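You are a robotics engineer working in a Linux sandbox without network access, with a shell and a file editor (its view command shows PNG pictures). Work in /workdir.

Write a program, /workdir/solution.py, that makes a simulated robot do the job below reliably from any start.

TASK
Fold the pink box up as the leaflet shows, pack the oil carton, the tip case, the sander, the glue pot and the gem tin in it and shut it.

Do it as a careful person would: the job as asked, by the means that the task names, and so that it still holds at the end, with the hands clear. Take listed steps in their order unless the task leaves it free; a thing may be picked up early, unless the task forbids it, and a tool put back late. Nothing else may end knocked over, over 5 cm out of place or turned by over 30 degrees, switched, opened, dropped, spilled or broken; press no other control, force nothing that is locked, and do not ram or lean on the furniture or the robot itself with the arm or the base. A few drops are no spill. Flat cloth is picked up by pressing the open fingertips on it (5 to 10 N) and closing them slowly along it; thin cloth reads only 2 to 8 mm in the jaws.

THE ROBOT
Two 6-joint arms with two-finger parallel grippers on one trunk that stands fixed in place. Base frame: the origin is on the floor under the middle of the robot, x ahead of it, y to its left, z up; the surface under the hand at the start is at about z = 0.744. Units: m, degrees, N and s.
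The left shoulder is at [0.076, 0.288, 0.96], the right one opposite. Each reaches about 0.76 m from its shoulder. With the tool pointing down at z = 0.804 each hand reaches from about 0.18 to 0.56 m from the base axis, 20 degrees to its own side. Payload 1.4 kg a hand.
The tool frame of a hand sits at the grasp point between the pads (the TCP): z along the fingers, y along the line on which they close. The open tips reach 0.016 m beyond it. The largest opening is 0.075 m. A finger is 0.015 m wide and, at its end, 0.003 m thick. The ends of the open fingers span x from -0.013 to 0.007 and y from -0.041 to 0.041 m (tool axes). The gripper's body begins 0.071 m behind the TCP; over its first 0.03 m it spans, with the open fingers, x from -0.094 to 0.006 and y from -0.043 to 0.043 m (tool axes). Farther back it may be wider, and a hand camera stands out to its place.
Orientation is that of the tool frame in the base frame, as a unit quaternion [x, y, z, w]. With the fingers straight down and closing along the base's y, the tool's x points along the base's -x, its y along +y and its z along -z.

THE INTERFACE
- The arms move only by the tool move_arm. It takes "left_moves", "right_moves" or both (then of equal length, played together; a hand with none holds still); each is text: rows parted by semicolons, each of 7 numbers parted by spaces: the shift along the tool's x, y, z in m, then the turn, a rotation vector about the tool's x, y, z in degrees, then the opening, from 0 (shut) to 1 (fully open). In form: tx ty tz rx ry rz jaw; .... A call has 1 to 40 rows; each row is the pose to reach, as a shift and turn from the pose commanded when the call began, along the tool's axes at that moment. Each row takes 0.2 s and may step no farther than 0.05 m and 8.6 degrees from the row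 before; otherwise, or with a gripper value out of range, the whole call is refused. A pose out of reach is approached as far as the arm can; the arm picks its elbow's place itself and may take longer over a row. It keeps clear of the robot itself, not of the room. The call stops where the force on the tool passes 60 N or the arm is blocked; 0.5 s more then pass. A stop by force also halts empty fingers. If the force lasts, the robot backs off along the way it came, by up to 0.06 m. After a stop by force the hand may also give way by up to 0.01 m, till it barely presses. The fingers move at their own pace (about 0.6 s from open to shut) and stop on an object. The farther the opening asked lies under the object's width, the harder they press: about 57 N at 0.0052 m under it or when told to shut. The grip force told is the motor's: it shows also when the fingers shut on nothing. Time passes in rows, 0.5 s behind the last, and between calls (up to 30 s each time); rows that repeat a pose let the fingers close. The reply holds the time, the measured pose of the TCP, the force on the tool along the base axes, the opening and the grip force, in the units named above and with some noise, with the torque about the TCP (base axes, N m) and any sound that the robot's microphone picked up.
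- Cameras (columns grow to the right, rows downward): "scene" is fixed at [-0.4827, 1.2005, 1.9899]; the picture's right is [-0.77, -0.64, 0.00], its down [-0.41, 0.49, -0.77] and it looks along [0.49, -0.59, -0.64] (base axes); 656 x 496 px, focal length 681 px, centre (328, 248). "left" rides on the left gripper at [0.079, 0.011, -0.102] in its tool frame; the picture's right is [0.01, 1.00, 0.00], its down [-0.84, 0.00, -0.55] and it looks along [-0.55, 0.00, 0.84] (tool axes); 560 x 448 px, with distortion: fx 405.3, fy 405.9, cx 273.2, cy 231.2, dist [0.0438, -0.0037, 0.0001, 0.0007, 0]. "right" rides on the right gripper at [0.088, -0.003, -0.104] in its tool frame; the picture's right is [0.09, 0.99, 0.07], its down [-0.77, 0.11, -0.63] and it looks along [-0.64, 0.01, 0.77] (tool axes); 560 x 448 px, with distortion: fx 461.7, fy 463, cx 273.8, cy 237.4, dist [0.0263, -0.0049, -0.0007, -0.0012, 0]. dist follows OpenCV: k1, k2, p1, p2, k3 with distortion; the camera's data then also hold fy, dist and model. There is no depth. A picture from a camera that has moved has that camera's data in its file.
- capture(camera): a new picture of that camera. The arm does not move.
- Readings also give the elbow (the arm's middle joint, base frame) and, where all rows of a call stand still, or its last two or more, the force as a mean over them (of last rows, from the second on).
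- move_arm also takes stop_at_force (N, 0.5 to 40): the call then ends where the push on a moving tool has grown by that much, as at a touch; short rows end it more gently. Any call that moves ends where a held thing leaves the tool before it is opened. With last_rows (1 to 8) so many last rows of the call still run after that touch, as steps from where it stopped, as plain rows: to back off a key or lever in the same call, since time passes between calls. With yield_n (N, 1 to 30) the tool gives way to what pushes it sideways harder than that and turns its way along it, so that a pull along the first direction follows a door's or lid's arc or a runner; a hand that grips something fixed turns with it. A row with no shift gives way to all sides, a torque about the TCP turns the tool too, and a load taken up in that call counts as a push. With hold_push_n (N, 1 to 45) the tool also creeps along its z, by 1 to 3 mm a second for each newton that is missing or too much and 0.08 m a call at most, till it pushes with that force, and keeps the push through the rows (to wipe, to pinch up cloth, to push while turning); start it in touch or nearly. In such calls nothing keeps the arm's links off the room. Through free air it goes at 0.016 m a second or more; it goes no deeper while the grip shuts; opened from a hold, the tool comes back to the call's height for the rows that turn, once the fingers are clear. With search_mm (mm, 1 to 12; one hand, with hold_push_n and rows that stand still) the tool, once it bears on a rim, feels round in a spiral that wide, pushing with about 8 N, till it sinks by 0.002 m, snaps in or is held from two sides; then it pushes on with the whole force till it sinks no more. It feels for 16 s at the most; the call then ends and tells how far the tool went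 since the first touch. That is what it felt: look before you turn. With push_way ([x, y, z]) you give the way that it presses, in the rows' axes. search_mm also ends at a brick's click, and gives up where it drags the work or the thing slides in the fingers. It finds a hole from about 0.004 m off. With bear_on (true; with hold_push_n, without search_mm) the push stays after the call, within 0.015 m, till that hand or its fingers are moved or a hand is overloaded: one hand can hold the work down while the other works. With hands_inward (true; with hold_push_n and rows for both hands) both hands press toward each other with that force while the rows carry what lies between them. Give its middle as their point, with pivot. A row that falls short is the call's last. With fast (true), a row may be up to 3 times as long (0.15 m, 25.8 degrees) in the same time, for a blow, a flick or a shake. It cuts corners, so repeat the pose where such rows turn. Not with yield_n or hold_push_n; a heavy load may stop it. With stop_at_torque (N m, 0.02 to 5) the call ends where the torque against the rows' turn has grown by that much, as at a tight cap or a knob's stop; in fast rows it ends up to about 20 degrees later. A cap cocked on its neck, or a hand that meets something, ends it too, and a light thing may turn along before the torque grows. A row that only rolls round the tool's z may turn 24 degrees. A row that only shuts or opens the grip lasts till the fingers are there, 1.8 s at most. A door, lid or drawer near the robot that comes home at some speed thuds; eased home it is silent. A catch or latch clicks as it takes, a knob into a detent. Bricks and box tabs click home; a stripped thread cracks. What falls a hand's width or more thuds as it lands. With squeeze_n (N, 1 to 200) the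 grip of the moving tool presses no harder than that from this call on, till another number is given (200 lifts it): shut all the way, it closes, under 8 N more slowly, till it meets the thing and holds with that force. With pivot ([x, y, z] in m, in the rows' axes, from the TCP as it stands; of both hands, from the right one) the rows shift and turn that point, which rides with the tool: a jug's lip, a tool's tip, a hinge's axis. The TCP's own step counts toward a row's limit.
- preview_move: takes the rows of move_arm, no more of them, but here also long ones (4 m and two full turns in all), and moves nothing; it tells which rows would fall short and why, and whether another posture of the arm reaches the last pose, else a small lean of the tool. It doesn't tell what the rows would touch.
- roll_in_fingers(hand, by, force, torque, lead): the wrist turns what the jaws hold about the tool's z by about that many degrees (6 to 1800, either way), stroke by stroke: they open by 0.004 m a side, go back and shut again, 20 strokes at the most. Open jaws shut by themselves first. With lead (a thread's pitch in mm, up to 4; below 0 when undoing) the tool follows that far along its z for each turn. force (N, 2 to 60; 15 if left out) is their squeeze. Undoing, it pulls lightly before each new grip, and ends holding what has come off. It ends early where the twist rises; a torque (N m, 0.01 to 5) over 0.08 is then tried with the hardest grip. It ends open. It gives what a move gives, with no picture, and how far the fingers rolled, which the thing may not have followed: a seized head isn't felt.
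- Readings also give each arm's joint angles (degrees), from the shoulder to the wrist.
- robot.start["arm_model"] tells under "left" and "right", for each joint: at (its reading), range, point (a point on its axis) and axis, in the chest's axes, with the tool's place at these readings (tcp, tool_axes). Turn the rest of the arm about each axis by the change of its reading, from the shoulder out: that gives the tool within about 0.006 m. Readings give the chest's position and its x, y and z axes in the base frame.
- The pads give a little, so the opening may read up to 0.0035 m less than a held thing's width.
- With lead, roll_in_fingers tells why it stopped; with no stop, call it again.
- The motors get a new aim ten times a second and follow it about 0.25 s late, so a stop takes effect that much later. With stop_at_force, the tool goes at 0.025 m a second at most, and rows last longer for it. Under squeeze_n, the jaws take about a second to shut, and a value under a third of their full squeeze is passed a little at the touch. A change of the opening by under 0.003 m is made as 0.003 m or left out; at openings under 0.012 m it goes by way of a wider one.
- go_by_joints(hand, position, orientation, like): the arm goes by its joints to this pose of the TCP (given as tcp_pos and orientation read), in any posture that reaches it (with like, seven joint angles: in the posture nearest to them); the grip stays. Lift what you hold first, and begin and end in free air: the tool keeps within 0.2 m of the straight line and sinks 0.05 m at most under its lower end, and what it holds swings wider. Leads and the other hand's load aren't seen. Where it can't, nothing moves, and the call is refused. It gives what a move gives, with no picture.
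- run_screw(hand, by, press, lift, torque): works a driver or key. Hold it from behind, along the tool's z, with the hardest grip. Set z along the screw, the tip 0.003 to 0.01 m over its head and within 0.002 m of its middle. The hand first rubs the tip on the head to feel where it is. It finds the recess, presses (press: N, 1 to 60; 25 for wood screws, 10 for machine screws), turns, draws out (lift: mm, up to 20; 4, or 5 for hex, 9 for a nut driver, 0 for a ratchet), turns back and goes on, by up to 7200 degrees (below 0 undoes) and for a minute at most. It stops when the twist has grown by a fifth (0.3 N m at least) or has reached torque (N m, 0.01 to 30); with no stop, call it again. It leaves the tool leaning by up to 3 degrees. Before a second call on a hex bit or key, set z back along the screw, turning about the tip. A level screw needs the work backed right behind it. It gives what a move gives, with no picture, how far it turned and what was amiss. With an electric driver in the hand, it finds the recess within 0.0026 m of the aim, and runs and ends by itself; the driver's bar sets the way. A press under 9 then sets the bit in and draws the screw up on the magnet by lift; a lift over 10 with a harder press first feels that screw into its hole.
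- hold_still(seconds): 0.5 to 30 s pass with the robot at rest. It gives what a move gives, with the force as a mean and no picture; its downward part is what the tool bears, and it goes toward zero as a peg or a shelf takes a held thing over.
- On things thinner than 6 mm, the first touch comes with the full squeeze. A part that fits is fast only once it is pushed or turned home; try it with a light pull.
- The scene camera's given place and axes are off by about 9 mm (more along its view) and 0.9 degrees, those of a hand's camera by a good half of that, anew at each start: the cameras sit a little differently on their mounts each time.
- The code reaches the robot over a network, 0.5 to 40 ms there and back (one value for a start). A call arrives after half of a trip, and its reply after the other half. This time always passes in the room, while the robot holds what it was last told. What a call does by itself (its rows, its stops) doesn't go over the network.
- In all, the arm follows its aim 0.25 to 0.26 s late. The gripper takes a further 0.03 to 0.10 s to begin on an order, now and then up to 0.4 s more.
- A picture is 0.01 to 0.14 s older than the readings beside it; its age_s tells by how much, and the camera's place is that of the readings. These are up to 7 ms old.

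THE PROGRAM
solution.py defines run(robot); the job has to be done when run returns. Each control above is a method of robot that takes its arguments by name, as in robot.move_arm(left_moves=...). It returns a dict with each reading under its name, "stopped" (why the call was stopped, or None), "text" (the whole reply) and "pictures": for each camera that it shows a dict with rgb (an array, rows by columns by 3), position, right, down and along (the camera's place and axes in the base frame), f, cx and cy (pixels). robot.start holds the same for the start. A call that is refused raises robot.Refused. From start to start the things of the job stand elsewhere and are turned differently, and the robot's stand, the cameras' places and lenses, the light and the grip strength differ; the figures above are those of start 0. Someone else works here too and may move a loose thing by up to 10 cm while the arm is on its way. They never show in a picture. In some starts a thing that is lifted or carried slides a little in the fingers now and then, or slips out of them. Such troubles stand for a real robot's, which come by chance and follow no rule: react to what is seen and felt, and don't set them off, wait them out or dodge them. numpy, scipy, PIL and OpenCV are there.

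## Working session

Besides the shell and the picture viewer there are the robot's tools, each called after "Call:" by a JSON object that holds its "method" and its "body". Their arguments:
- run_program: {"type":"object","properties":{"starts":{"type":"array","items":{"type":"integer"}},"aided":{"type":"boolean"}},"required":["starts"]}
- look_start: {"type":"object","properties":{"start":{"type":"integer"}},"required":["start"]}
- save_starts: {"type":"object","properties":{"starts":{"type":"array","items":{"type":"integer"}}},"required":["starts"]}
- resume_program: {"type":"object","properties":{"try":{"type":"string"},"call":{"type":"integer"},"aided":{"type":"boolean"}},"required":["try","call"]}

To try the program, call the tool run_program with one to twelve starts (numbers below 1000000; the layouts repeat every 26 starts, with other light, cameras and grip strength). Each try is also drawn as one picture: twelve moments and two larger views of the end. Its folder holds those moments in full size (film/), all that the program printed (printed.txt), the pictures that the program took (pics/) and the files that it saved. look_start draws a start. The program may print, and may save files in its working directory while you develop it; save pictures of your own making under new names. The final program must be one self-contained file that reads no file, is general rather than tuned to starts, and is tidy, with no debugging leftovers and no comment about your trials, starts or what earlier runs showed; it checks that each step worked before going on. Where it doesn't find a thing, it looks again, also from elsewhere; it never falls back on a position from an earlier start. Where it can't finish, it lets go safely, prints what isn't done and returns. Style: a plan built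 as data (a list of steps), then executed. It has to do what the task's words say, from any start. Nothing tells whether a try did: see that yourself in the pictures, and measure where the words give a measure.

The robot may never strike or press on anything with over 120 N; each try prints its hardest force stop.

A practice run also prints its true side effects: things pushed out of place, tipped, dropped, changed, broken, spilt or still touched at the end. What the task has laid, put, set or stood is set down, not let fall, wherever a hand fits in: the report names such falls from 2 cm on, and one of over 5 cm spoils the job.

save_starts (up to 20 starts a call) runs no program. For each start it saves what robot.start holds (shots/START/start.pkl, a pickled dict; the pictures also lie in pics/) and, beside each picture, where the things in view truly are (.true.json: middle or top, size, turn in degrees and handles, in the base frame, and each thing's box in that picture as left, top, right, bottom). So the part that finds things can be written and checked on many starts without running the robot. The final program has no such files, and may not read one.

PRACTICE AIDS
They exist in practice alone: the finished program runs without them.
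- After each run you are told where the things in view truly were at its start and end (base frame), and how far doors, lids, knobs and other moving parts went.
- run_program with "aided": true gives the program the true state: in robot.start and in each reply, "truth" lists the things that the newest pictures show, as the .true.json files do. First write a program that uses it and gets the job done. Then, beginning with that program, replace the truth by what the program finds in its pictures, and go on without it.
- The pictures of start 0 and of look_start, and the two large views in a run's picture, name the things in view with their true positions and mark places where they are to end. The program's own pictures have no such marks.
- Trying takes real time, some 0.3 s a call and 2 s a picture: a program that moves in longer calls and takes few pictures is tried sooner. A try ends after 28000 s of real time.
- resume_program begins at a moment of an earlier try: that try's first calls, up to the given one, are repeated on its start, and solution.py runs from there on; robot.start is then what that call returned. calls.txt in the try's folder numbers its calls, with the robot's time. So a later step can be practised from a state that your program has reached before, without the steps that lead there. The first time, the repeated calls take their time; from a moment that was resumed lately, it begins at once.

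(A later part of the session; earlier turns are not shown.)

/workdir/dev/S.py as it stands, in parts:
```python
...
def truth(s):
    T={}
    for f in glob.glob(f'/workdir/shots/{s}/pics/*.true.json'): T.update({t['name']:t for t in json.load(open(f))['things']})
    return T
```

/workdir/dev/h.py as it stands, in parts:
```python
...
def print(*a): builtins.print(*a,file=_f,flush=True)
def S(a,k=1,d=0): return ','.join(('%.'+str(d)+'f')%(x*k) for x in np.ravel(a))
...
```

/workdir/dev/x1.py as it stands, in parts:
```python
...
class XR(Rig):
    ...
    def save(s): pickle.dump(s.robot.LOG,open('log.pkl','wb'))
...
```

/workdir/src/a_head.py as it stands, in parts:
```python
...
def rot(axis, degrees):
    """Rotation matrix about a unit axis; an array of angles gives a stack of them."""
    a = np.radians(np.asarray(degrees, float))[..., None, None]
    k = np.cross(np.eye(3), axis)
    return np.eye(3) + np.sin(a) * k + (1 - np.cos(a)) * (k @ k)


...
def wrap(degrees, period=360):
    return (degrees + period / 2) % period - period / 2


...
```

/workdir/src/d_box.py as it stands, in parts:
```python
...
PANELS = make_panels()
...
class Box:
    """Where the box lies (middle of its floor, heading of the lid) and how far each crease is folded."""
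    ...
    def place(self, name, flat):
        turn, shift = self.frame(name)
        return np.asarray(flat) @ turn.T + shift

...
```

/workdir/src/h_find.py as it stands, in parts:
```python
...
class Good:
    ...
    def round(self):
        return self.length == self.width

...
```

```bash
cd /workdir && cat src/k_fold.py src/m_shut.py src/z_run.py
```

```text
MIDDLE = [(u, v, 0) for u in (-40, 0, 40) for v in (-60, -30, 0, 30, 60)]  # places to pin the floor


def survey(job, _):
    """Find the blank and what stands around it, and learn the cameras' errors from its outline."""
    eyes, planner = job.eyes, job.planner
    views = [eyes.take("scene")]
    planner.obstacles |= find_leaflet(views, TABLE) or {}
    for swing, x in ((-20, 0.42), (-60, 0.5)):
        views += job.pictures([(x, 0.15, TABLE), (x, -0.2, TABLE)], swing, 65)
    blank = find_blank(views, TABLE)
    if not blank:
        raise Failed("no blank in sight")
    job.box = blank
    for shots in (((0, 60), (35, 75), (-35, 75)), ((45, 50), (-45, 50))):
        close = [view for shot in shots for view in job.pictures([job.box.origin] * 2, *shot)]
        if not job.adopt(*eyes.fit(close, job.box, reaches=(40, 30, 20, 12, 8, 5, 3, 3))):
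            raise Failed("the blank's outline is unclear")
        eyes.learn_levels(close, job.box)
        views += close
    for hand in HANDS:
        eyes.see_fingertips(hand, [view for view in views if view.camera == hand])
    job.look()
    for view in views:
        eyes.seat(view, eyes.known[eyes.errors(view.camera)])
        eyes.tint(view)
    board, leaflet = find_board(views, planner.table), find_leaflet(views[::3][:3], planner.table)
    if not board or not leaflet:
        raise Failed("board or leaflet not in sight")
    planner.obstacles = {"board": board, **leaflet, **find_towel(views, job.box)}
    job.front = job.box.rim[:, 0].min()
    return True


def catch_side(job, name):
    """Catch a flat side's edge with a fingertip and prise it up. Each stroke lets the next get deeper under it."""
    def rows(tilt, push, rises):
        return [Row((-57, 50), tilt, 45), Row((-57, 13), tilt, 45), Row((-57, 0), tilt, 45, (0, -3.5)),
                Row((-50, 0), tilt, 45, (1, -0.7)), Row((-46, 0), tilt, 45, (2.5, -0.7)),
                Row((-46, 0), tilt, 45, (5, -2)), Row((-46, 0), tilt, 45, (push, -4)),
                *(Row((-46, rise), tilt, 45, (push, 0)) for rise in rises),
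                Row((-39, 20), tilt, 45), Row((-68, 30), 25, 45)]

    def draft(box, hand):
        stroke = across(hand, box, name, rows(8, 16, (10, 16, 22)) + rows(22, 14, (14, 21, 28)), (), (-20, -10, 0, 10, 20))
        hold = pinning(OTHER[hand], box, len(stroke.aims), 20, np.outer((-60, -40, -20, 10), PANELS[name].way))
        hold.aims = [replace(pin, force=pin.force - 0.5 * (1 - Z) * aim.force) for pin, aim in zip(hold.aims, stroke.aims)]
        return [box] * len(stroke.aims), [stroke, hold]

    with job.holding(draft, (0.37, 0.07, 0)) as (hand, way, hold):
        for _ in range(5):
            part = slice(0, 12) if job.box.angles[name] < 2 else slice(12, 24)
            job.rig.move({hand: way[part][:3]}, 0.06)
            level = (job.rig.where(hand) - way[part][2].at) * Z
            aims = [replace(aim, at=aim.at + level) for aim in way[part]]
            job.rig.move({hand: aims[3:], OTHER[hand]: hold[part][3:]}, rows=3)
            job.glance(name)
            if job.box.angles[name] > 20:
                break


def sweep_side(job, name):
    """Push a raised side well past upright and keep it there, so that it springs back to upright."""
    def arc(angle, push=0, radius=36.5):
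        place, normal = riding([angle], [radius], 4)
        return Row(place, 30, 0, push * normal)

    def draft(box, hand):
        rows = [Row((-66, 60), 30), Row((-62, 6), 30), arc(15), *(arc(angle, 5) for angle in (45, 70, 90, 110, 130)),
                arc(148, 18), *(arc(angle, 0, 38.5) for angle in (135, 110, 90, 70)), Row((-25, 90), 30)]
        boxes = [box.folded({name: angle}) for angle in [box.angles[name]] * 4 + [70, 90, 110, 130, 148, 135, 110, 90, 85, 85]]
        return boxes, [across(hand, box, name, rows, (), range(-30, 31, 10)),
                       pinning(OTHER[hand], box, len(rows), 20, np.outer((10, -20, -50), PANELS[name].way))]

    with job.holding(draft, (0.37, 0.07, 0)) as (hand, way, _):
        job.rig.move({hand: way[:9]}, 0.06)
        job.rig.wait(8)
        job.rig.move({hand: way[9:]})
    job.box = job.box.folded({name: 85})


def fold_side(job, name):
    ears = [ear for ear in PANELS if PANELS[ear].parent == name]
    if job.box.angles[name] < 20:
        catch_side(job, name)
        job.look(name)
    if job.box.angles[name] >= 20:
        sweep_side(job, name)
        job.box = job.box.folded(dict.fromkeys(ears, -10))
        job.look(name)
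    return job.box.angles[name] > 76


def swung(box, name, angles, leans=repeat(0)):
    """States of the box with a tab at these angles, and both creases of the lid folded further by the leans."""
    return [box.folded({name: angle}).nudged([0, 0, 0, lean, lean], BACK) for angle, lean in zip(angles, leans)]


def roll_tab(job, name, peak, station, leans=(0, 0)):
    """Take a tab by its faces and turn it about its crease; the lid may lean at the peak and at the end."""
    now, rest = job.box.angles[name], 0.58 * peak + 2
    angles = [now] * 2 + [*np.linspace(now, peak, 5), (peak + rest) / 2] + [rest] * 3
    leans = [0, 0, *np.linspace(0, leans[0], 5), np.mean(leans)] + [leans[1]] * 3

    def draft(box, hand):
        boxes = swung(box, name, angles, leans)
        return boxes, [gripping(hand, boxes, tab_grip(name), [0.45] * 2 + [0] * 7 + [0.4] * 2),
                       pinning(OTHER[hand], box, len(boxes), 15, MIDDLE)]

    with job.holding(draft, station) as (hand, way, _):
        job.rig.move({hand: way[:3]}, rows=4)
        job.expect(hand, 0.001, 0.0035, "the fingers missed the " + name)
        job.rig.move({hand: way[3:7]}, 0.06, 4)
        job.rig.wait(peak / 16)
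        job.rig.move({hand: way[7:]}, rows=3)
    job.box = job.box.folded({name: rest})


def crimp_tab(job, name, draft, seconds, station):
    """Pinch a half-folded tab flat on its parent, so that it springs back to square."""
    with job.holding(draft, station) as (hand, way, _):
        job.rig.move({hand: way[:-5]}, 0.06)
        job.rig.move({hand: way[-5]}, rows=4 + 5 * seconds)
        both = 0.0033 < job.rig.gap(hand) < 0.007
        job.rig.move({hand: way[-4:]}, rows=2)
    job.box = job.box.folded({name: 90} if both else {})
    job.look(*[name] * (not both))
    return both


def fold_ear(job, name):
    rows = [(12, 14, 0, 0), (12, 14, 0, 0), (0, 12, 1, 0), (0, 6, 1.5, 0), (0, 4, 1.8, 0),
            (0, 0, 0.8, 0), (0, 2, 0, 0), (0, 3, 0, 0), (5, 12, 0, 0), (5, 12, 0, 0)]

    def draft(box, hand):
        now = min(box.angles[name], 80)
        boxes = swung(box, name, [now] * 2) + swung(box.folded({PANELS[name].parent: 95}), name,
                                                    ((now + 95) / 2, 95, 125, 150, 140, 110, 80, 80))
        return boxes, [crimping(hand, boxes, name, rows, 0.032), pinning(OTHER[hand], box, len(rows), 15, MIDDLE)]

    if job.box.angles[name] < 28:
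        roll_tab(job, name, 65, (0.38, 0.07, 0))
        job.look()
    return crimp_tab(job, name, draft, 1 + ("back" in name), (0.38, 0.07, 0))


def fold_wing(job, name):
    """The lid is floppy: the finger behind it leans it forward, so that it can't slip away from the other."""
    rows = [(12, 10, 0, 33), (12, 10, 0, 33), (-2, 8, 0, 33), (0, 0.1, 1, 33), (0, 0.1, 4, 28), (0, 1, 7, 14),
            (0, 0, 4, 0), (0, 2, 0, 0), (0, 3, 0, 0), (5, 12, 0, 0), (5, 12, 0, 0)]
    sign = SIGN[name.split()[0]]

    def draft(box, hand):
        now = min(box.angles[name], 85)
        boxes = swung(box, name, (now, now, now, now + 6, 100, 125, 150, 140, 110, 94, 94), (0, 0, 0, 13, 13, 10, 8, 5, 2, 0, 0))
        return boxes, [crimping(hand, boxes, name, rows, 0.028),
                       pinning(OTHER[hand], box, len(rows), 18, [(40, 0, 0), (15, 0, 0), (-10, 0, 0), (30, -30 * sign, 0)])]

    if job.box.angles[name] < 50:
        roll_tab(job, name, 104, (0.36, 0.08, 10 * sign), (0, 7))
        job.look(*BACK)
    return crimp_tab(job, name, draft, 4, (0.36, 0.08, 20 * sign))


def front_draft(rows, box, hand):
    """One hand clamps a side while the other works across the front wall."""
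    boxes = [box] * 3 + [box.folded(dict.fromkeys(LOCKED, 90))] * (len(rows) - 3)
    return boxes, [across(hand, box, "front wall", rows, FRONT + FRONT_EARS, range(-45, 46, 15), (-15, 0, 15), (-0.02, 0, 0.02)),
                   clamping(OTHER[hand], boxes, side_grip(OTHER[hand], (10, 0)), 15)]


def raise_front(job):
    """Tip the box by its side to get a fingertip under the front's edge, then sweep that up."""
    def edge(angle, push, depth, tilt):
        return Row(riding([angle], [102.5], 0)[0] + [2 + depth * np.tan(np.radians(tilt)), -depth], tilt, 45, (push, 0))

    rows = [Row((-118, 70), 18, 45), Row((-116, 3), 18, 45), Row((-100, 1), 18, 45, (1, 0)), Row((-95, 1), 18, 45, (3, 0)),
            edge(12, 6, 18, 18), edge(20, 7, 18, 18), edge(30, 7, 18, 18), edge(45, 4, 18, 18), edge(60, 3, 18, 15),
            edge(75, 2, 20, 15), edge(88, 2, 24, 15), edge(60, 0, 24, 15), edge(35, 0, 15, 15), Row((-100, 100), 15, 45)]
    with job.holding(partial(front_draft, rows), (0.47, 0.08, 0)) as (hand, way, hold):
        job.rig.move({OTHER[hand]: hold[3].shifted(0.04 * Z)}, 0.06)
        job.rig.move({hand: way[:4]}, 0.06, 3)
        job.rig.move({OTHER[hand]: hold[3]}, 0.06)
        job.rig.move({hand: way[4:]}, 0.06, 3)
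    job.box = job.box.folded({"front wall": 42})


def lock_front(job):
    """Roll the inner wall over the ears, then pinch and rock the double wall till its tabs click."""
    now = [job.box.angles[name] for name in FRONT]

    def inner(angles, tilt, gap, push, inward=0, off=1.5):
        angles = [angles[0], *np.maximum(angles[1:], now[1:])]
        place, normal = riding(angles, [48, 6.7, 31], off)
        return Row(place - [3 * (sum(angles) < 170), 0], tilt, gap, push * normal + [inward, 0], 1)

    def pinch(tilt, gap=0, push=0, place=(3, 27)):
        return Row(place, tilt, gap, (0, -push), 1)

    first = inner(now, 20, 0, 0, off=20)
    rolling = [replace(first, place=first.place + [-15, 50]), first, inner(now, 20, 0, 1), inner((65, 2, 2), 20, 0, 2),
               inner((85, 5, 5), 20, 0, 3), inner((91, 14, 12), 20, 0, 5), inner((91, 30, 14), 20, 20, 5),
               inner((91, 50, 12), 20, 40, 4), inner((91, 70, 12), 15, 55, 5, 2), inner((91, 90, 12), 10, 55, 6, 2),
               inner((91, 100, 22), 5, 55, 8, 3)]
    rows = rolling + [pinch(0, place=(10, 27)), pinch(0, place=(5, 27)),
                      pinch(14), pinch(0, push=3), pinch(-18, push=3), pinch(0, 22), pinch(14, 22),
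                      pinch(0, 75), pinch(0, 75, place=(3, 90))]
    rig, clicks = job.rig, job.rig.clicks
    with job.holding(partial(front_draft, rows), (0.47, 0.08, 0)) as (hand, way, _):
        extra = 0
        for aim in way[:len(rolling)]:
            extra *= 0.7
            for _ in range(8):
                rig.move({hand: replace(aim, force=aim.force - extra * Z)}, 0.06, 3)
                lag = (rig.where(hand) - aim.at)[2]
                if aim.force[2] > -3.9 or lag < 0.004:
                    break
                extra = min(extra + 400 * lag, 18)
        rig.move({hand: way[-9:-7]}, 0.06, 8)
        for _ in range(5):
            home = rig.clicks > clicks
            rig.move({hand: way[-7:-2]}, 0.06, 7)
            if home:
                break
        rig.move({hand: way[-2:]}, rows=3)
    return rig.clicks > clicks


def fold_front(job, name):
    if job.box.angles[name] < 25:
        raise_front(job)
        job.look(name)
    if job.box.angles[name] >= 25 and lock_front(job):
        job.achieved.add(name)
        job.box = job.box.folded(dict.fromkeys(LOCKED, 90))
    job.look(*FRONT * (name not in job.achieved))
    return name in job.achieved


def raise_back(job):
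    """Lift the tray to get fingertips under a wing, and carry the back wall and the lid up on them."""
    def draft(box, hand):
        lifted = replace(box, origin=box.origin + 0.07 * Z)
        states = [(18, 0), (18, 0), (35, 10), (60, 10), (88, 12), (91, 25), (91, 38), (75, 35), (50, 25), (50, 25)]
        boxes = [box] * 4 + [lifted] * 3 + [box.folded({"back wall": wall, "lid": lid}) for wall, lid in states]
        hold = clamping(OTHER[hand], boxes, front_grip(OTHER[hand]), 12)
        hold.aims[4:8] = [aim.shifted(0) for aim in hold.aims[4:8]]
        stroke = sweeping(hand, [lifted] * 4 + boxes[4:], hand + " wing", [(u, SIGN[hand] * 100, 0) for u in (230, 200)],
                          [0] * 7 + [1, 2, 4, 2, 2, 4, 3, 0, 0, 0], [0.035] * 6 + [0.03] + [0] * 10)
        for k in (0, 1, 2, 3, 4, -1):
            stroke.aims[k] = backed(stroke.aims[k], 0.07)
        return boxes, [stroke, hold]

    with job.holding(draft, (0.35, 0.1, 0)) as (hand, way, hold):
        job.rig.move({hand: way[4:14], OTHER[hand]: hold[4:14]}, rows=4)
        job.rig.wait(4)
        job.rig.move({hand: way[14:]}, rows=4)
    job.box = job.box.folded({"back wall": 46, "lid": 22})


def crease_lid(job):
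    """Take a wing by its edge and bend the lid with it, so that the lid stays upright."""
    def draft(box, hand):
        states = [(55, 40), (55, 65), (52, 88), (50, 48), (50, 48), (50, 48)]
        boxes = [box] * 3 + [box.folded({"back wall": wall, "lid": lid}) for wall, lid in states]
        grip = Grip(hand + " wing", [(u, SIGN[hand] * 105, 0) for u in (215, 235, 195)], -90 * SIGN[hand], touches=("lid",))
        return boxes, [gripping(hand, boxes, grip, [0.6] * 2 + [0] * 5 + [0.4] * 2),
                       clamping(OTHER[hand], boxes, front_grip(OTHER[hand]), 8)]

    with job.holding(draft, (0.37, 0.1, 0)) as (hand, way, _):
        job.rig.move({hand: way[:3]}, rows=4)
        job.expect(hand, 0.001, 0.0035, "the fingers missed the wing")
        job.rig.move({hand: way[3:6]}, 0.06, 4)
        job.rig.wait(4)
        job.rig.move({hand: way[6:]}, rows=3)
    job.box = job.box.folded({"back wall": 49, "lid": 44})


def fold_back(job, name):
    if job.box.angles[name] < 25:
        raise_back(job)
        job.look(name, "lid")
    if job.box.angles[name] >= 25:
        crease_lid(job)
        job.look(name, "lid")
    return job.box.angles[name] + job.box.angles["lid"] > 78


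def fold_flap(job, name):
    roll_tab(job, name, 115, (0.39, 0.1, 5), (-20, 0))
    job.look(*BACK, name)
    return job.box.angles[name] > 45


SHUT = {"back wall": 88, "lid": 92, "flap": 88}


def on_lid(opening, along, above=0, push=(0, 0)):
    """The inner fingertip on the lid, at a distance from its crease; the outer one hangs before the flap."""
    back, down = rot(Z, -opening)[:2, 0], -rot(Z, -opening)[:2, 1]
    return Row((153.2, 48.3) - along * back - (above + 1.5) * down, 17, 45, push @ np.array([back, down]), 1)


def tuck_draft(box, hand):
    """One hand swings the lid over and then backs the box up. The other stops the box from sliding,
    then takes the lid over and tucks the flap in."""
    def swing(angles, push=0, off=4):
        place, normal = riding(angles, [48.3, 25], off)
        return Row(place, 42, 0, push * normal)

    def stop(place, push=0):
        return Row(place, 42, 0, (push, 0))

    wall, lid, flap = (box.angles[name] for name in (*BACK, "flap"))
    over = swing((90, 64), 5.5)
    moments = [  # back wall, lid and flap; the hand behind; the hand in front
        ((wall, lid, flap), swing((wall, lid), off=45), stop((-45, 75))),
        ((wall, lid, flap), swing((wall, lid), off=15), stop((-15, 25))),
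        ((wall, lid, flap), swing((wall, lid)), stop((-4, 25))),
        ((65, 47, flap), swing((65, 47), 2), stop((-4, 25), 1)),
        ((80, 53, flap), swing((80, 53), 3.5), stop((-4, 25), 1.5)),
        ((90, 70, flap), over, stop((-4, 25), 1)),
        ((90, 70, flap), over, stop((-40, 60))),
        ((90, 70, flap), over, on_lid(23, 150, 45)),
        ((90, 70, flap), over, on_lid(23, 130, 20)),
        ((90, 70, flap), over, on_lid(23, 130)),
        ((86, 72, flap), stop((-15, 70)), on_lid(23, 130)),
        ((86, 72, flap), stop((-17, 36)), on_lid(23, 130)),
        ((86, 72, flap), stop((-7, 36)), on_lid(23, 119)),
        ((86, 72, 90), stop((-7, 36), 2.5), on_lid(23, 107, 0, (3.5, 0))),
        ((86, 72, 108), stop((-7, 36), 4), on_lid(22, 99, 0, (5, 0))),
        ((86, 82, 105), stop((-7, 36), 4), on_lid(12, 100, 0, (5, 1))),
        ((86, 82, 95), stop((-7, 36)), on_lid(12, 120)),
        ((86, 88, 92), stop((-17, 36)), on_lid(5, 122, 0, (0, 3))),
        ((86, 88, 92), stop((-45, 75)), on_lid(5, 130, 60)),
    ]
    states, behind, before = zip(*moments)
    return [box.folded(dict(zip((*BACK, "flap"), state))) for state in states], [
        across(hand, box, "front wall", before, (*FRONT, *FRONT_EARS, "lid", "flap"), range(-30, 31, 10)),
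        across(OTHER[hand], box, "back wall", behind, (*BACK, "left back ear", "right back ear"), range(-60, 61, 15), (-20, 0, 20))]


def press_lid(job):
    """Ease the lid down till it is flush with the walls; the flap's friction keeps it there."""
    shut = job.box.folded(SHUT)
    hand, way, _ = job.engage(job.cheapest(
        ([shut] * 3, [pinning(h, shut, 3, 0, [(250, 0, 0)], "lid"), job.viewer(OTHER[h], shut.origin, 3)]) for h in HANDS))
    for push in range(1, 12):
        job.rig.move({hand: replace(way[2], force=-push * Z)}, 0.04, 2)
        if job.rig.where(hand)[2] < way[2].at[2] + 0.004:
            break
    job.rig.move({hand: way[0]})
    job.box = shut


def shut_lid(job, name):
    if job.box.angles[name] < 70:
        hand, before, behind = job.engage(job.stand(tuck_draft, (0.38, 0.1, 60)))
        job.rig.move({hand: before, OTHER[hand]: behind}, 0.06, 4)
        job.box = job.box.folded({**SHUT, name: 84})
        job.look(*BACK)
    if job.box.angles[name] >= 70:
        press_lid(job)
        job.look(*BACK)
    return sum(job.box.angles[crease] for crease in BACK) > 176


@dataclass
class Step:
    """An attempt on a subject; it is repeated until it reports that it has worked."""

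    title: str
    attempt: callable
    subject: str
    tries: int = 4


PLAN = [
    Step("find the", survey, "blank"),
    *(Step("fold up the", fold_side, f"{side} side", 6) for side in HANDS),
    *(Step("fold in the", fold_ear, f"{side} {end} ear") for side in HANDS[::-1] for end in ("front", "back")),
    Step("fold and lock the", fold_front, "front wall"),
    Step("raise the", fold_back, "back wall"),
    *(Step("fold in the", fold_wing, f"{side} wing") for side in HANDS),
    Step("fold in the", fold_flap, "flap"),
    Step("shut the", shut_lid, "lid"),
]


def carry_out(job, step):
    for _ in range(step.tries):
        try:
            if step.subject in job.achieved or step.attempt(job, step.subject):
                job.achieved.add(step.subject)
                return True
        except (Failed, job.rig.robot.Refused) as trouble:
            print(f"{step.subject}: {trouble}")
            job.recover(step.subject)
    return False


def run(robot):
    job = Job(robot)
    for number, step in enumerate(PLAN):
        if not carry_out(job, step):
            job.let_go()
            print("Not done:", "; ".join(f"{step.title} {step.subject}" for step in PLAN[number:]))
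            return
    print("The box is folded, packed and shut.")
```

```bash
cd /workdir && cat dev/mk.py dev/h.py dev/show.sh dev/dry.py dev/ed.py
```

```text
"""python3 dev/mk.py [RUN:CALL] ['python settings' | file.py]..."""
import sys,glob,pickle,zlib,base64,re,os
os.chdir('/workdir'); s=''.join(open(f).read() for f in sorted(glob.glob('src/*.py')))
if sys.argv[1:]!=['final']:
    s+=open('dev/h.py').read()
    for a in sys.argv[1:]:
        if re.fullmatch(r'\w+:\d+',a):
            r,n=a.split(':'); L=pickle.load(open('runs/%s/log.pkl'%r,'rb'))
            if int(n) not in L['states']: sys.exit(str(list(L['states'])))
            s+='D.state=%r\n'%base64.b85encode(zlib.compress(pickle.dumps((int(n),L['states'][int(n)],L['start']))))
        else: s+=(open(a).read() if a.endswith('.py') else a)+'\n'
open('solution.py','w').write(s); compile(s,'solution.py','exec')

# ---------------- dev harness ----------------
import builtins, pickle, time, base64, zlib, traceback
np.set_printoptions(precision=4, suppress=True, linewidth=200)
_f=open('log.txt','w')
def print(*a): builtins.print(*a,file=_f,flush=True)
def S(a,k=1,d=0): return ','.join(('%.'+str(d)+'f')%(x*k) for x in np.ravel(a))
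SH={'left side':'LS','right side':'RS','left front ear':'LFE','right front ear':'RFE','left back ear':'LBE','right back ear':'RBE','front wall':'FW','wall top':'WT','inner wall':'IW','back wall':'BW','lid':'LID','left wing':'LW','right wing':'RW','flap':'FL'}
def tname(n): return n.replace('pink box ','').replace('lid wing','wing').replace('lid flap','flap')
class D: rej=0; previews=[]; brief=False; state=None; stop=None; verbose=(); snap=(); step=None; job=None; log=[]; states={}; then=None; tries=None
def plain(o):
    if type(o).__name__ in ('Box','Block','Aim','Good'): return ('@',type(o).__name__,{k:plain(getattr(o,k)) for k in o.__dataclass_fields__})
    if isinstance(o,dict): return {k:plain(v) for k,v in o.items()}
    return o.copy() if isinstance(o,(np.ndarray,set,list)) else o
def fancy(o):
    if isinstance(o,tuple) and len(o)==3 and isinstance(o[0],str) and o[0]=='@': return globals()[o[1]](**fancy(o[2]))
    if isinstance(o,dict): return {k:fancy(v) for k,v in o.items()}
    return o.copy() if isinstance(o,(np.ndarray,set,list)) else o
def getstate(j): return {n:{k:plain(v) for k,v in vars(o).items() if k not in ('rig','eyes','planner','robot','reply','arm','random')} for n,o in dict(j=j,rig=j.rig,eyes=j.eyes,planner=j.planner).items()}
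def setstate(j,s):
    for n,o in dict(j=j,rig=j.rig,eyes=j.eyes,planner=j.planner).items(): vars(o).update(fancy(s[n]))
    for h in HANDS: j.rig.arm[h].shift=j.eyes.known[j.eyes.errors(h)][12:15]
class Spy:
    keys=['t','chest position','chest axes']+[h+'_'+k for h in HANDS for k in 'tcp_pos,orientation,contact_force,ft_torque,gripper_width,grip_force,joint angles,elbow'.split(',')]
    def __init__(s,robot): s.r=robot; s.start=dict(robot.start); s.Refused=robot.Refused; s.last=robot.start; s.T={}; s.n=0; s.when={}; s.moved=0; s.see(robot.start)
    def see(s,r):
        for t in r.get('truth',[]): s.T[tname(t['name'])]=t; s.when[tname(t['name'])]=s.n
    def fresh(s,k): return s.when.get(k,-1)>=s.moved
    def __getattr__(s,n):
        def f(**kw):
            s.n+=1; r=getattr(s.r,n)(**kw)
            if n in ('move_arm','hold_still','go_by_joints'): s.moved=s.n
            s.see(r)
            if n=='capture': D.log.append(dict(n=s.n,h=kw['camera'],pic={k:v for k,v in r['pictures'][kw['camera']].items() if k!='rgb'},truth=r.get('truth'),read={k:v for k,v in s.last.items() if k not in('pictures','truth')},state=getstate(D.job),step=D.step))
            elif n!='preview_move':
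                s.last=r
                ex=[l for l in r['text'].split('\n') if l.split(':')[0] not in s.keys and 'joints allow' not in l and 'stops so far' not in l and 'mean force' not in l]
                if ex: print('  !!',s.n,*[e[:110] for e in ex])
            else: D.rej+='fall short' in r['text']; D.previews.append((dict(D.job.rig.sent),kw,r['text']))
            return r
        return f
def wrapm(cls,name):
    def deco(g):
        f=getattr(cls,name); setattr(cls,name,lambda *a,**k: g(f,*a,**k)); return g
    return deco
SEEN={}
def tangles(sp,est=None):
    out=[]
    for k,a in SH.items():
        t=sp.T[k]['now'] if sp.fresh(k) else None; e=est[k] if est else None
        old=SEEN.get((k,est is None),(0,0))
        if (t is not None and abs(t-old[0])>2.5) or (est and abs(e-old[1])>2.5):
            SEEN[k,est is None]=(old[0] if t is None else t,e); out.append(a+'='+('%.0f/'%e if est else '')+('?' if t is None else '%.0f'%t))
    return ' '.join(out)
@wrapm(Job,'adopt')
def _(f,j,box,share):
    sp=j.rig.robot; t=sp.T.get('pink box'); d=''
    if t and sp.fresh('pink box'): d='d %s,%.1f'%(S(box.origin-t['centre'],1000),wrap(box.turn-t['yaw']-90))+(' tilt%d'%t['tilt'] if t['tilt']>1 else '')
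    print('  %s v%d %.2f (%s,%.0f)'%(traceback.extract_stack()[-3].name,len(D.log),share,S(box.origin[:2],1000),box.turn),d,tangles(sp,box.angles)); return f(j,box,share)
@wrapm(Job,'choose')
def _(f,p,boxes,strokes):
    r=f(p,boxes,strokes); D.costs.append(r[0]); return r
D.costs=[]
@wrapm(Job,'stand')
def _(f,j,draft,*a):
    D.costs=[]; D.rej=0; t=time.process_time(); D.move=getattr(draft,'__qualname__','front').split('.')[0]; print(' >',D.move,'#%d'%j.rig.robot.n); r=f(j,draft,*a); print('  .stand',list(r[2] or '-')[0],S(D.costs[:24],1,1).replace('inf','-'),'rej%d'%D.rej,'%.0fs'%(time.process_time()-t)); return r
D.move=None
@wrapm(Job,'shift')
def _(f,j,goal): print('  shift to',S(goal.origin[:2],1000),'%.0f'%goal.turn); m=D.move; D.move='shift'; f(j,goal); D.move=m
@wrapm(Rig,'move')
def _(f,rig,aims,*a,**k):
    if D.move not in D.verbose: return f(rig,aims,*a,**k)
    W={h:w if isinstance(w,list) else [w] for h,w in aims.items()}; box=D.job.box; B=rot(Z,box.turn); sp=rig.robot
    for i in range(max(map(len,W.values()))):
        f(rig,{h:w[min(i,len(w)-1)] for h,w in W.items()},*a,**k)
        for c in D.snap: sp.capture(camera=list(W)[0] if c=='hand' else c)
        if D.brief: print('    ',S((rig.where(list(W)[0])-rig.aim[list(W)[0]].about(TIP).at)@B,1000),tangles(sp),'\\'); continue
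        print('    %d'%sp.n,*['%s %s e%s g%.1f'%(h[0],S((rig.aim[h].about(TIP).at-box.origin)@B,1000),S((rig.where(h,rig.aim[h].point)-rig.aim[h].at)@B,1000),rig.gap(h)*1000) for h in W],tangles(sp))
@wrapm(Rig,'travel')
def _(f,rig,route,aims):
    f(rig,route,aims)
    for h in aims:
        e=rig.where(h)-rig.aim[h].about(TIP).at
        if np.linalg.norm(e)>0.012: print('  off',h,S(e,1000))
def mark(j): D.states[j.rig.robot.n]=getstate(j)
@wrapm(Job,'look')
def _(f,j,*a,**k): f(j,*a,**k); mark(j)
def run(robot):
    sp=Spy(robot)
    if D.state:
        n,st,start=pickle.loads(zlib.decompress(base64.b85decode(D.state))); sp.n=n; now=sp.start; sp.start=start
    j=D.job=Job(sp)
    if D.state: j.rig.reply=now; setstate(j,st)
    try:
        for step in PLAN:
            if step.subject==D.stop: break
            if step.subject in j.achieved: continue
            D.step=step.subject; mark(j); print('==',step.subject,'#%d t%.0f cpu%.0f'%(sp.n,sp.last['t'],time.process_time()))
            if not carry_out(j,replace(step,tries=D.tries or step.tries)): print('GAVE UP',step.subject); j.let_go(); D.then=None; break
        mark(j); print('== end #%d t%.0f cpu%.0f'%(sp.n,sp.last['t'],time.process_time()))
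        if D.then: D.then(j); mark(j); print('== then #%d'%sp.n)
    except Exception: print(traceback.format_exc()[-700:])
    start={k:({c:{a:b for a,b in p.items() if a!='rgb'} for c,p in v.items()} if k=='pictures' else v) for k,v in sp.start.items() if k!='truth'}
    pickle.dump(dict(previews=D.previews,log=D.log,states=D.states,start=start),open('log.pkl','wb'))
cd /workdir; date; N=${1:-$(ls runs | tail -1 | cut -d_ -f1)}; for R in runs/${N}*; do echo "##### $R"; python3 -c "
import re,sys; sys.stdout.write(re.sub(r' *\\\\\n    +',' | ',open('$R/log.txt').read()))" | uniq | grep -v "${2:-zzzz}" | cut -c1-${3:-400}; done
"""kinematic dry run: python3 dev/dry.py START.. ; perfect robot and eyes"""
import os,sys; os.environ['OMP_NUM_THREADS']=os.environ['OPENBLAS_NUM_THREADS']='1'
exec(open('/workdir/dev/S.py').read()); import time
class Fake:
    class Refused(Exception): pass
    def __init__(s,n): s.start=start(n); s.r={k:v for k,v in s.start.items()}; s.r.update(stopped=None,text='click')
    def move_arm(s,**kw):
        s.r=dict(s.r)
        for h in HANDS:
            rows=kw[h+'_moves'].split(';'); v=np.array(rows[-1].split(),float); R=Rotation.from_quat(s.r[h+'_orientation'])
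            s.r[h+'_tcp_pos']=s.r[h+'_tcp_pos']+R.apply(v[:3]); s.r[h+'_orientation']=(R*Rotation.from_rotvec(np.radians(v[3:6]))).as_quat(); s.r[h+'_gripper_width']=max(v[6]*.075,.0034)
        s.r['t']+=.2*len(rows)+.5; return s.r
    def hold_still(s,seconds): s.r['t']+=seconds; return s.r
    def preview_move(s,**kw): return {'text':''}
    def capture(s,camera): return s.start
def S(a,k=1,d=0): return ','.join(('%.'+str(d)+'f')%(x*k) for x in np.ravel(a))
def world(n):
    j=Job(Fake(n)); T=truth(n); b=T['pink box']; j.adopt(Box(np.array(b['centre']),wrap(b['yaw']+90)),1); z=j.planner.table; j.front=j.box.rim[:,0].min()
    V=[j.eyes.take(c) for c in ('scene','right')]; t=T.get('kit goods board')
    if t: sz=np.array(t['size'])/2*[1,1,0]; board=Block(rot(Z,t['yaw']),np.r_[t.get('centre',t.get('top'))[:2],z],-sz,sz+(BOARD+GOOD)*Z)
    else: board=find_board(V,z)
    if n==3: board=Block(rot(Z,52),np.array([.41,-.135,z]),-np.array([.15,.06,0]),np.array([.15,.06,.024]))
    j.planner.obstacles={'board':board,**find_leaflet(V[:1],z)}; j.achieved.add('blank'); j.T=T; return j
def look(j,*names):
    for k in names:
        if 'side' in k and j.box.angles[k]<20: j.box=j.box.folded({k:40})
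Job.look=look; Job.glance=look
OUT=[]; _e=Job.engage; _s=Job.shift; _r=Planner.ranking; _st=Job.stand
def ranking(p,*a):
    p.n=getattr(p,'n',0)+1; p.c=9
    for r in _r(p,*a): p.c=r[0]; yield r
def engage(j,c): OUT.append('%s%.1f'%(list(c[2] or '-')[0][0],c[0])); return _e(j,c)
def shift(j,g): OUT.append('[%s,%.0f'%(S(g.origin[:2],100),g.turn)); _s(j,g); OUT[-1]+=']'
Planner.ranking,Job.engage,Job.shift=ranking,engage,shift
def why(j,boxes,strokes):
    c,ways=next(j.planner.ranking(boxes,strokes)); B={}; P=j.planner; print('cost %.2f'%c)
    for s in strokes:
        h=s.hand; arm=j.rig.arm[h]; out=[]; B[h]=[]
        for a,box in zip(ways[h],boxes):
            q,room=arm.inverse(*a.pose); bl=arm.balls(q,a.jaw); B[h].append(bl); cl=P.clearance(bl,box,s.touches); J=np.minimum(q-arm.limits[:,0],arm.limits[:,1]-q)
            out.append((room,J.argmin()+1 if abs(J.min()-room)<1e-6 else 0,cl.min()*1000,cl.argmin(),1000*min((k.distance(bl)-Arm.RADII).min() for k in P.BODY)))
        o=np.array(out); i,k,m=o[:,0].argmin(),o[:,2].argmin(),o[:,4].argmin()
        print('   ',h,'z',S(ways[h][1].axes[:,2],1,1),'x',S(ways[h][1].axes[:,0],1,1),'room %.0f J%d @%d'%(o[i,0],o[i,1],i),'clear %.0f ball%d @%d'%(o[k,2],o[k,3],k),'body %.0f @%d'%(o[m,4],m))
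    if len(B)>1: g=P.gap(*map(np.array,B.values())); print('    gap %.0f @%d'%(g.min()*1000,g.argmin()))
    return ways
def dry(n):
    j=world(n); t=time.time(); OUT.clear()
    for step in PLAN[1:]:
        OUT.append('|'+''.join(w[0] for w in step.subject.upper().split()))
        try: step.attempt(j,step.subject)
        except Failed as e: OUT.append('FAIL'); j.box=j.box.folded({'back wall':49,'lid':44} if step.subject=='back wall' else dict.fromkeys(FRONT if step.subject=='front wall' else [step.subject],88))
        j.achieved.add(step.subject)
    print(n,*OUT,'n%d cpu%.0f t%.0f'%(j.planner.n,time.time()-t,j.rig.reply['t']),flush=True)
if __name__=='__main__' and sys.argv[0].endswith('dry.py'):
    import multiprocessing as mp; mp.Pool(2).map(dry,list(map(int,sys.argv[1:])),1)
def sub(f,a,b):
    import glob; f=glob.glob('/workdir/src/'+f+'_*.py')[0] if len(f)==1 else f
    s=open(f).read(); assert s.count(a)==1,(f,a,s.count(a)); open(f,'w').write(s.replace(a,b))
def redef(f,name,new):
    import glob,re; f=glob.glob('/workdir/src/'+f+'_*.py')[0] if len(f)==1 else f
    s=open(f).read(); m=re.search(r'^( *)(def|class) '+name+r'\b',s,re.M); ind=len(m[1])
    e=re.compile(r'\n+(?= {0,%d}\S)'%ind).search(s,m.end()); j=e.start() if e else len(s.rstrip('\n'))
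    open(f,'w').write(s[:m.start()]+new.strip('\n')+s[j:] if new else s[:m.start()].rstrip('\n')+s[j:])
```

```bash
cd /workdir && python3 dev/mk.py 076_start15:439 'D.stop="lid"' && cat tmp/g1.py && cat dev/S.py dev/V.py
```

```text
exec(open('/workdir/dev/S.py').read())
rows={k:[] for k in (*CUBOIDS,*TINS)}; sizes={k:[] for k in rows}
for n in range(26):
    for k,t in truth(n).items():
        if k in sizes: sizes[k].append([*t['size'],t['tilt']])
    for c in ('right','left'):
        J=json.load(open(f'/workdir/shots/{n}/pics/000_{c}.true.json')); im=np.array(Image.open(f'/workdir/shots/{n}/pics/000_{c}.png').convert('RGB'))
        for t in J['things']:
            if t['name'] in rows:
                l,tp,r,b=t['box']; x,y=(l+r)//2,(tp+b)//2; h=max(r-l,b-tp)//2+6
                if x-h>0 and y-h>0 and x+h<560 and y+h<448: rows[t['name']].append(cv2.resize(im[y-h:y+h,x-h:x+h],(110,110),interpolation=cv2.INTER_CUBIC))
for k,v in sizes.items(): print(k,len(rows[k]),np.min(v,0),np.max(v,0))
Image.fromarray(np.vstack([np.hstack((v+[0*v[0]]*12)[:12]) for v in rows.values()])).save('/workdir/tmp/b.png')
import glob,pickle,json,re,sys
for _f in sorted(glob.glob('/workdir/src/*.py')): exec(compile(open(_f).read(),_f,'exec'))
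from PIL import Image
np.set_printoptions(precision=3, suppress=True, linewidth=200)
def start(s): return pickle.load(open(f'/workdir/shots/{s}/start.pkl','rb'))
def truth(s):
    T={}
    for f in glob.glob(f'/workdir/shots/{s}/pics/*.true.json'): T.update({t['name']:t for t in json.load(open(f))['things']})
    return T
exec(open('/workdir/dev/S.py').read()); import time,os
_h=open('/workdir/dev/h.py').read(); exec(_h[_h.index('def S('):_h.index('class Spy')])
class Replay:
    def __init__(s,run):
        run=glob.glob('/workdir/runs/'+run)[0]; P=pickle.load(open(run+'/log.pkl','rb')); s.L,s.start,s.states=P['log'],P['start'],P['states']; s.job=Job(s); s.eyes=s.job.eyes
        s.files={c:sorted((f for f in glob.glob(run+'/pics/*_%s.png'%c) if '/000_' not in f),key=lambda f:int(os.path.basename(f).split('_')[0])) for c in Eyes.CAMERAS}
        for c in Eyes.CAMERAS:
            E=[e for e in s.L if e['h']==c]
            for e,f in zip(E[::-1],s.files[c][::-1]) if len(s.files[c])>=len(E) else zip(E,s.files[c]): e['file']=f
    def capture(s,camera): return {'pictures':{camera:{**s.e['pic'],'rgb':np.array(Image.open(s.e['file']).convert('RGB'))}}}
    def view(s,i,state=None): s.e=s.L[i]; setstate(s.job,state or s.e['state']); s.job.rig.reply=s.e['read']; return s.eyes.take(s.e['h'])
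    def after(s,i): return s.L[i]['state'] if i<len(s.L) else s.states[max(s.states)]
    def true(s,i):
        T={}
        for e in s.L[:i]: T.update({tname(t['name']):t for t in e['truth'] or []})
        return T
def overlay(v,box):
    im=v.rgb.copy(); im[v.free==0]=im[v.free==0]//2+np.array([0,40,0],np.uint8)
    for n,flat,nr in v.edges(box):
        at=v.pixels(box.place(n,flat)); m=v.nearest_edge(at,nr,3)
        for a,e in zip(at,m): cv2.circle(im,tuple(np.round(a).astype(int)),1,(0,0,255) if abs(e)<1.6 else (255,255,0),-1)
    return im
def mont(ims,cols,sc=1,out='/workdir/tmp/a.png',size=(560,448)):
    ims=[cv2.resize(i,(int(size[0]*sc),int(size[1]*sc)),interpolation=cv2.INTER_AREA) for i in ims]; ims+=[0*ims[0]]*(-len(ims)%cols)
    if os.path.exists(out): os.remove(out)
    Image.fromarray(np.vstack([np.hstack(ims[i:i+cols]) for i in range(0,len(ims),cols)])).save(out)
if sys.argv[0].endswith('V.py'):   # V.py RUN cols scale idx... (raw pictures; 'oN' = overlay of the three views before N)
    R=Replay(sys.argv[1]); ims=[]
    for a in sys.argv[4:]:
        if a[0]=='o':
            n=int(a[1:]); V=[R.view(i,R.after(n)) for i in range(n-3,n)]; ims+=[overlay(v,R.job.box) for v in V[:2]]
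        else:
            for i in eval('range(%s)'%a.replace(':',',')) if ':' in a else [int(a)]:
                v=R.view(i); im=v.rgb.copy()
                if v.camera=='scene': x,y=v.pixels(R.job.box.origin+0.05*Z).astype(int); im=cv2.resize(im[y-80:y+80,x-100:x+100],(560,448),interpolation=cv2.INTER_CUBIC)
                cv2.putText(im,'%d #%d'%(i,R.L[i]['n']),(5,25),0,.8,(255,0,0),2); ims.append(im)
    mont(ims,int(sys.argv[2]),float(sys.argv[3]))
```

Call:
{"method": "resume_program", "body": {"try": "076_start15", "call": 439, "aided": true}}

```text
start 15: the program ran to its end; ended at 870 s after 156 calls; force stops 0; side effects: none; picture: runs/081_start15/film.png
truly, at the start (base frame, m): pink box middle [0.407, 0.054, 0.741], turned -92.0 degrees; oil carton middle [0.534, -0.373, 0.757], turned 80.0 degrees; pink box inside top [0.409, 0.054, 0.742], turned -92.0 degrees; tip case middle [0.472, -0.321, 0.756], turned 96.0 degrees; sander middle [0.426, -0.288, 0.757], turned 80.0 degrees; glue pot middle [0.368, -0.253, 0.757], turned 171.0 degrees; gem tin middle [0.367, -0.18, 0.758], turned -13.0 degrees; pink box wall top middle [0.279, 0.059, 0.741], turned to -0.0 degrees (shut 90.0, open 0.0); pink box inner wall middle [0.252, 0.06, 0.741], turned to 0.0 degrees (shut 90.0, open 0.0); pink box front wall middle [0.307, 0.058, 0.741], turned to -0.0 degrees (shut 90.0, open 0.0); pink box right front ear middle [0.301, -0.063, 0.741], turned to -0.0 degrees (shut 90.0, open 0.0); kit goods board middle [0.444, -0.285, 0.744], turned -131.0 degrees; pink box right side middle [0.403, -0.066, 0.741], turned to 0.0 degrees (shut 90.0, open 0.0); pink box left front ear middle [0.309, 0.178, 0.741], turned to -0.0 degrees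 (shut 90.0, open 0.0); pink box left side middle [0.412, 0.175, 0.741], turned to 0.0 degrees (shut 90.0, open 0.0); pink box back wall middle [0.508, 0.051, 0.741], turned to -0.0 degrees (shut 90.0, open 0.0)
truly, at the end (base frame, m): pink box middle [0.38, 0.201, 0.741], turned -112.0 degrees; oil carton middle [0.534, -0.373, 0.757], turned 80.0 degrees; pink box inside top [0.382, 0.2, 0.742], turned -112.0 degrees; tip case middle [0.472, -0.321, 0.756], turned 96.0 degrees; sander middle [0.426, -0.288, 0.757], turned 80.0 degrees; glue pot middle [0.368, -0.253, 0.757], turned 171.0 degrees; gem tin middle [0.367, -0.18, 0.758], turned -13.0 degrees; pink box lid flap middle [0.483, 0.16, 0.925], turned to 64.9 degrees (shut 90.0, open 0.0); pink box right lid wing middle [0.442, 0.079, 0.848], turned to 95.3 degrees (shut 90.0, open 0.0); pink box lid middle [0.492, 0.156, 0.843], turned to 43.3 degrees (shut 90.0, open 0.0); pink box wall top middle [0.312, 0.228, 0.789], turned to 79.7 degrees (shut 90.0, open 0.0); pink box right side middle [0.345, 0.111, 0.765], turned to 91.2 degrees (shut 90.0, open 0.0); pink box inner wall middle [0.316, 0.226, 0.766], turned to 99.3 degrees (shut 90.0, open 0.0); pink box front wall middle [0.309, 0.229, 0.765], turned to 89.5 degrees (shut 90.0, open 0.0); pink box left lid wing middle [0.509, 0.246, 0.848], turned to 96.0 degrees (shut 90.0, open 0.0); pink box right back ear middle [0.423, 0.109, 0.764], turned to 89.9 degrees (shut 90.0, open 0.0)
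truly, parts that move: pink box wall top turns from 90 (shut) to 0 (open) degrees: -0 at the start, -0 to 82.6 on the way, 79.7 at the end; pink box inner wall turns from 90 (shut) to 0 (open) degrees: 0 at the start, 0 to 109.7 on the way, 99.3 at the end; pink box front wall turns from 90 (shut) to 0 (open) degrees: -0 at the start, -5 to 91.4 on the way, 89.5 at the end; pink box right front ear turns from 90 (shut) to 0 (open) degrees: -0 at the start, -0 to 112.1 on the way, 89.6 at the end; pink box right side turns from 90 (shut) to 0 (open) degrees: 0 at the start, 0 to 91.9 on the way, 91.2 at the end; pink box left front ear turns from 90 (shut) to 0 (open) degrees: -0 at the start, -0 to 99.3 on the way, 89.6 at the end; pink box left side turns from 90 (shut) to 0 (open) degrees: 0 at the start, 0 to 90.1 on the way, 90.1 at the end; pink box back wall turns from 90 (shut) to 0 (open) degrees: -0 at the start, -1.1 to 64.7 on the way, 41 at the end
```

```bash
cd /workdir && bash dev/show.sh
```

```text
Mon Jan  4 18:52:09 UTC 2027
##### runs/081_start15
== left wing #439 t594 cpu0
 > roll_tab #439
  shift to 420,80 10
  look v3 0.88 (416,76,10) d -6,-3,1,0.1 LS=90/90 RS=90/91 LFE=90/90 RFE=90/90 LBE=89/91 RBE=91/? FW=90/90 WT=90/80 IW=90/99 BW=47/? LID=43/43
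  .stand left -,-,1.6,-,-,-,0.1,-,0.2,1.7,-,0.1,0.0,0.1,- rej1 4s
  glance v6 0.79 (415,78,10) d -7,-1,1,0.0 RBE=89/90 BW=47/47
  look v9 0.87 (416,77,10) d -7,-3,1,0.3 LW=60/59
 > fold_wing #470
  shift to 360,80 20
  look v12 0.85 (360,75,20) d -7,-3,1,-0.2 
  .stand left -,-,0.6,-,1.7,-,0.2,0.4,-,0.1,0.0,0.7,- rej1 5s
  glance v15 0.81 (359,77,19) d -9,-1,1,-0.6 
  look v18 0.87 (368,68,16) d -6,-5,1,0.3 BW=51/49 LW=80/78
 > fold_wing #500
  .stand left 0.6,- rej0 1s
  glance v21 0.76 (371,73,16) d -7,-3,1,0.5 
  look v24 0.84 (372,73,16) d -6,-3,1,0.3 LW=95/96
== right wing #515 t722 cpu13
 > roll_tab #515
  shift to 360,80 -10
  look v27 0.84 (360,75,-11) d -6,-2,1,0.3 LW=97/96
  .stand right -,-,-,0.3,0.2,0.2,3.0,0.1,0.0,-,0.3 rej0 5s
  glance v30 0.81 (358,75,-10) d -6,-3,1,-0.5 
  look v33 0.85 (358,76,-10) d -6,-2,1,-0.5 RW=59/60
 > fold_wing #545
  shift to 360,200 -20
  look v36 0.84 (357,201,-21) d -6,-2,1,-0.6 LID=40/44
  .stand right -,-,-,1.3,-,5.2,-,4.8,-,-,-,-,-,0.8,0.2,0.7,-,0.3,0.0,-,0.7 rej1 7s
  glance v39 0.72 (363,200,-22) d -6,-1,0,-0.5 RBE=92/90 BW=48/48 LID=43/? RW=62/60
  !! 570 stopped in row 8 (right hand): the held thing left the tool; the commanded pose is now the measured one
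  !! 571 stopped in row 9 (right hand): the held thing left the tool; the commanded pose is now the measured one
  look v42 0.84 (365,200,-22) d -6,-2,0,-0.0 RBE=88/90 BW=51/? LID=39/43 RW=96/95
== flap #579 t832 cpu27
 > roll_tab #579
  .stand right -,0.7 rej0 1s
  off left -14,6,-18
  glance v45 0.69 (370,198,-22) d -6,-3,0,-0.2 
  look v48 0.83 (375,198,-22) d -5,-3,0,-0.1 BW=42/? LID=41/43 FL=65/65
== end #595 t870 cpu29
```

```bash
cd /workdir && sed -i "s/if t\['name'\] in rows:/if t['name'] in rows and 'box' in t:/" tmp/g1.py && python3 tmp/g1.py
```

```text
oil carton 28 [0.065 0.028 0.017 0.   ] [0.075 0.032 0.019 0.   ]
tip case 26 [0.064 0.032 0.015 0.   ] [0.073 0.037 0.017 0.   ]
sander 27 [0.056 0.023 0.017 0.   ] [0.065 0.027 0.019 0.   ]
glue pot 27 [0.032 0.032 0.016 0.   ] [0.037 0.037 0.018 0.   ]
gem tin 24 [0.032 0.032 0.016 0.   ] [0.037 0.037 0.018 0.   ]
```

View /workdir/tmp/b.png

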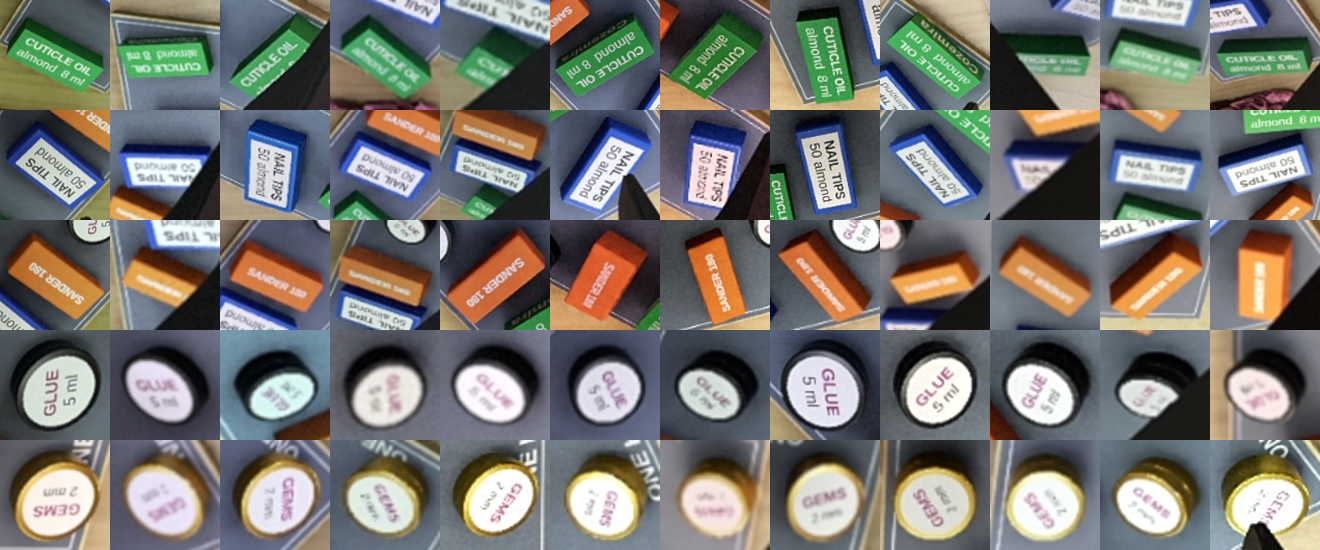

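```bash
cd /workdir && cat > tmp/g2.py <<'E'
exec(open('/workdir/dev/S.py').read())
import matplotlib; matplotlib.use('Agg')
E
python3 tmp/g2.py 2>&1 | tail -1; cat > tmp/g2.py <<'E'
exec(open('/workdir/dev/S.py').read())
ims=[]; names=set()
col={'oil carton':(0,150,0),'tip case':(0,0,255),'sander':(255,128,0),'glue pot':(0,0,0),'gem tin':(200,170,0),'kit goods board':(170,170,190)}
for n in range(26):
    T=truth(n); im=np.full((170,250,3),255,np.uint8); names|=set(T)
    P=lambda p:np.int32(np.round(np.stack([(0.42-p[...,1])*260,(0.76-p[...,0])*260],-1)*16))
    b=T['pink box']; box=Box(np.array(b['centre']),wrap(b['yaw']+90))
    for k in PANELS: cv2.fillPoly(im,[P(box.place(k,PANELS[k].outline))],(255,200,220),shift=4)
    for k,t in sorted(T.items(),key=lambda kv:kv[0]!='kit goods board'):
        if 'pink box' in k or 'size' not in t: continue
        c=np.array(t.get('centre',t.get('top'))); s=np.array(t['size'])/2
        pts=c+(np.array([X+Y,Y-X,-X-Y,X-Y])*s)@rot(Z,t['yaw']).T
        cv2.fillPoly(im,[P(pts)],col.get(k,(220,220,220)),cv2.LINE_AA,shift=4)
    for r in (.48,.6): cv2.circle(im,tuple(P(np.array([.06,-.3]))),int(r*260*16),(255,0,0),1,shift=4)
    cv2.putText(im,str(n),(3,165),0,.5,(0,0,0),1); im[0]=im[:,0]=0; ims.append(im)
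print([k for k in names if 'pink box' not in k])
ims+=[0*im]*4
Image.fromarray(np.vstack([np.hstack(ims[i:i+6]) for i in range(0,30,6)])).save('/workdir/tmp/b.png')
E
python3 tmp/g2.py
```

```text
ModuleNotFoundError: No module named 'matplotlib'
['tip case', 'gem tin', 'sander', 'glue pot', 'oil carton', 'kit goods board']
```

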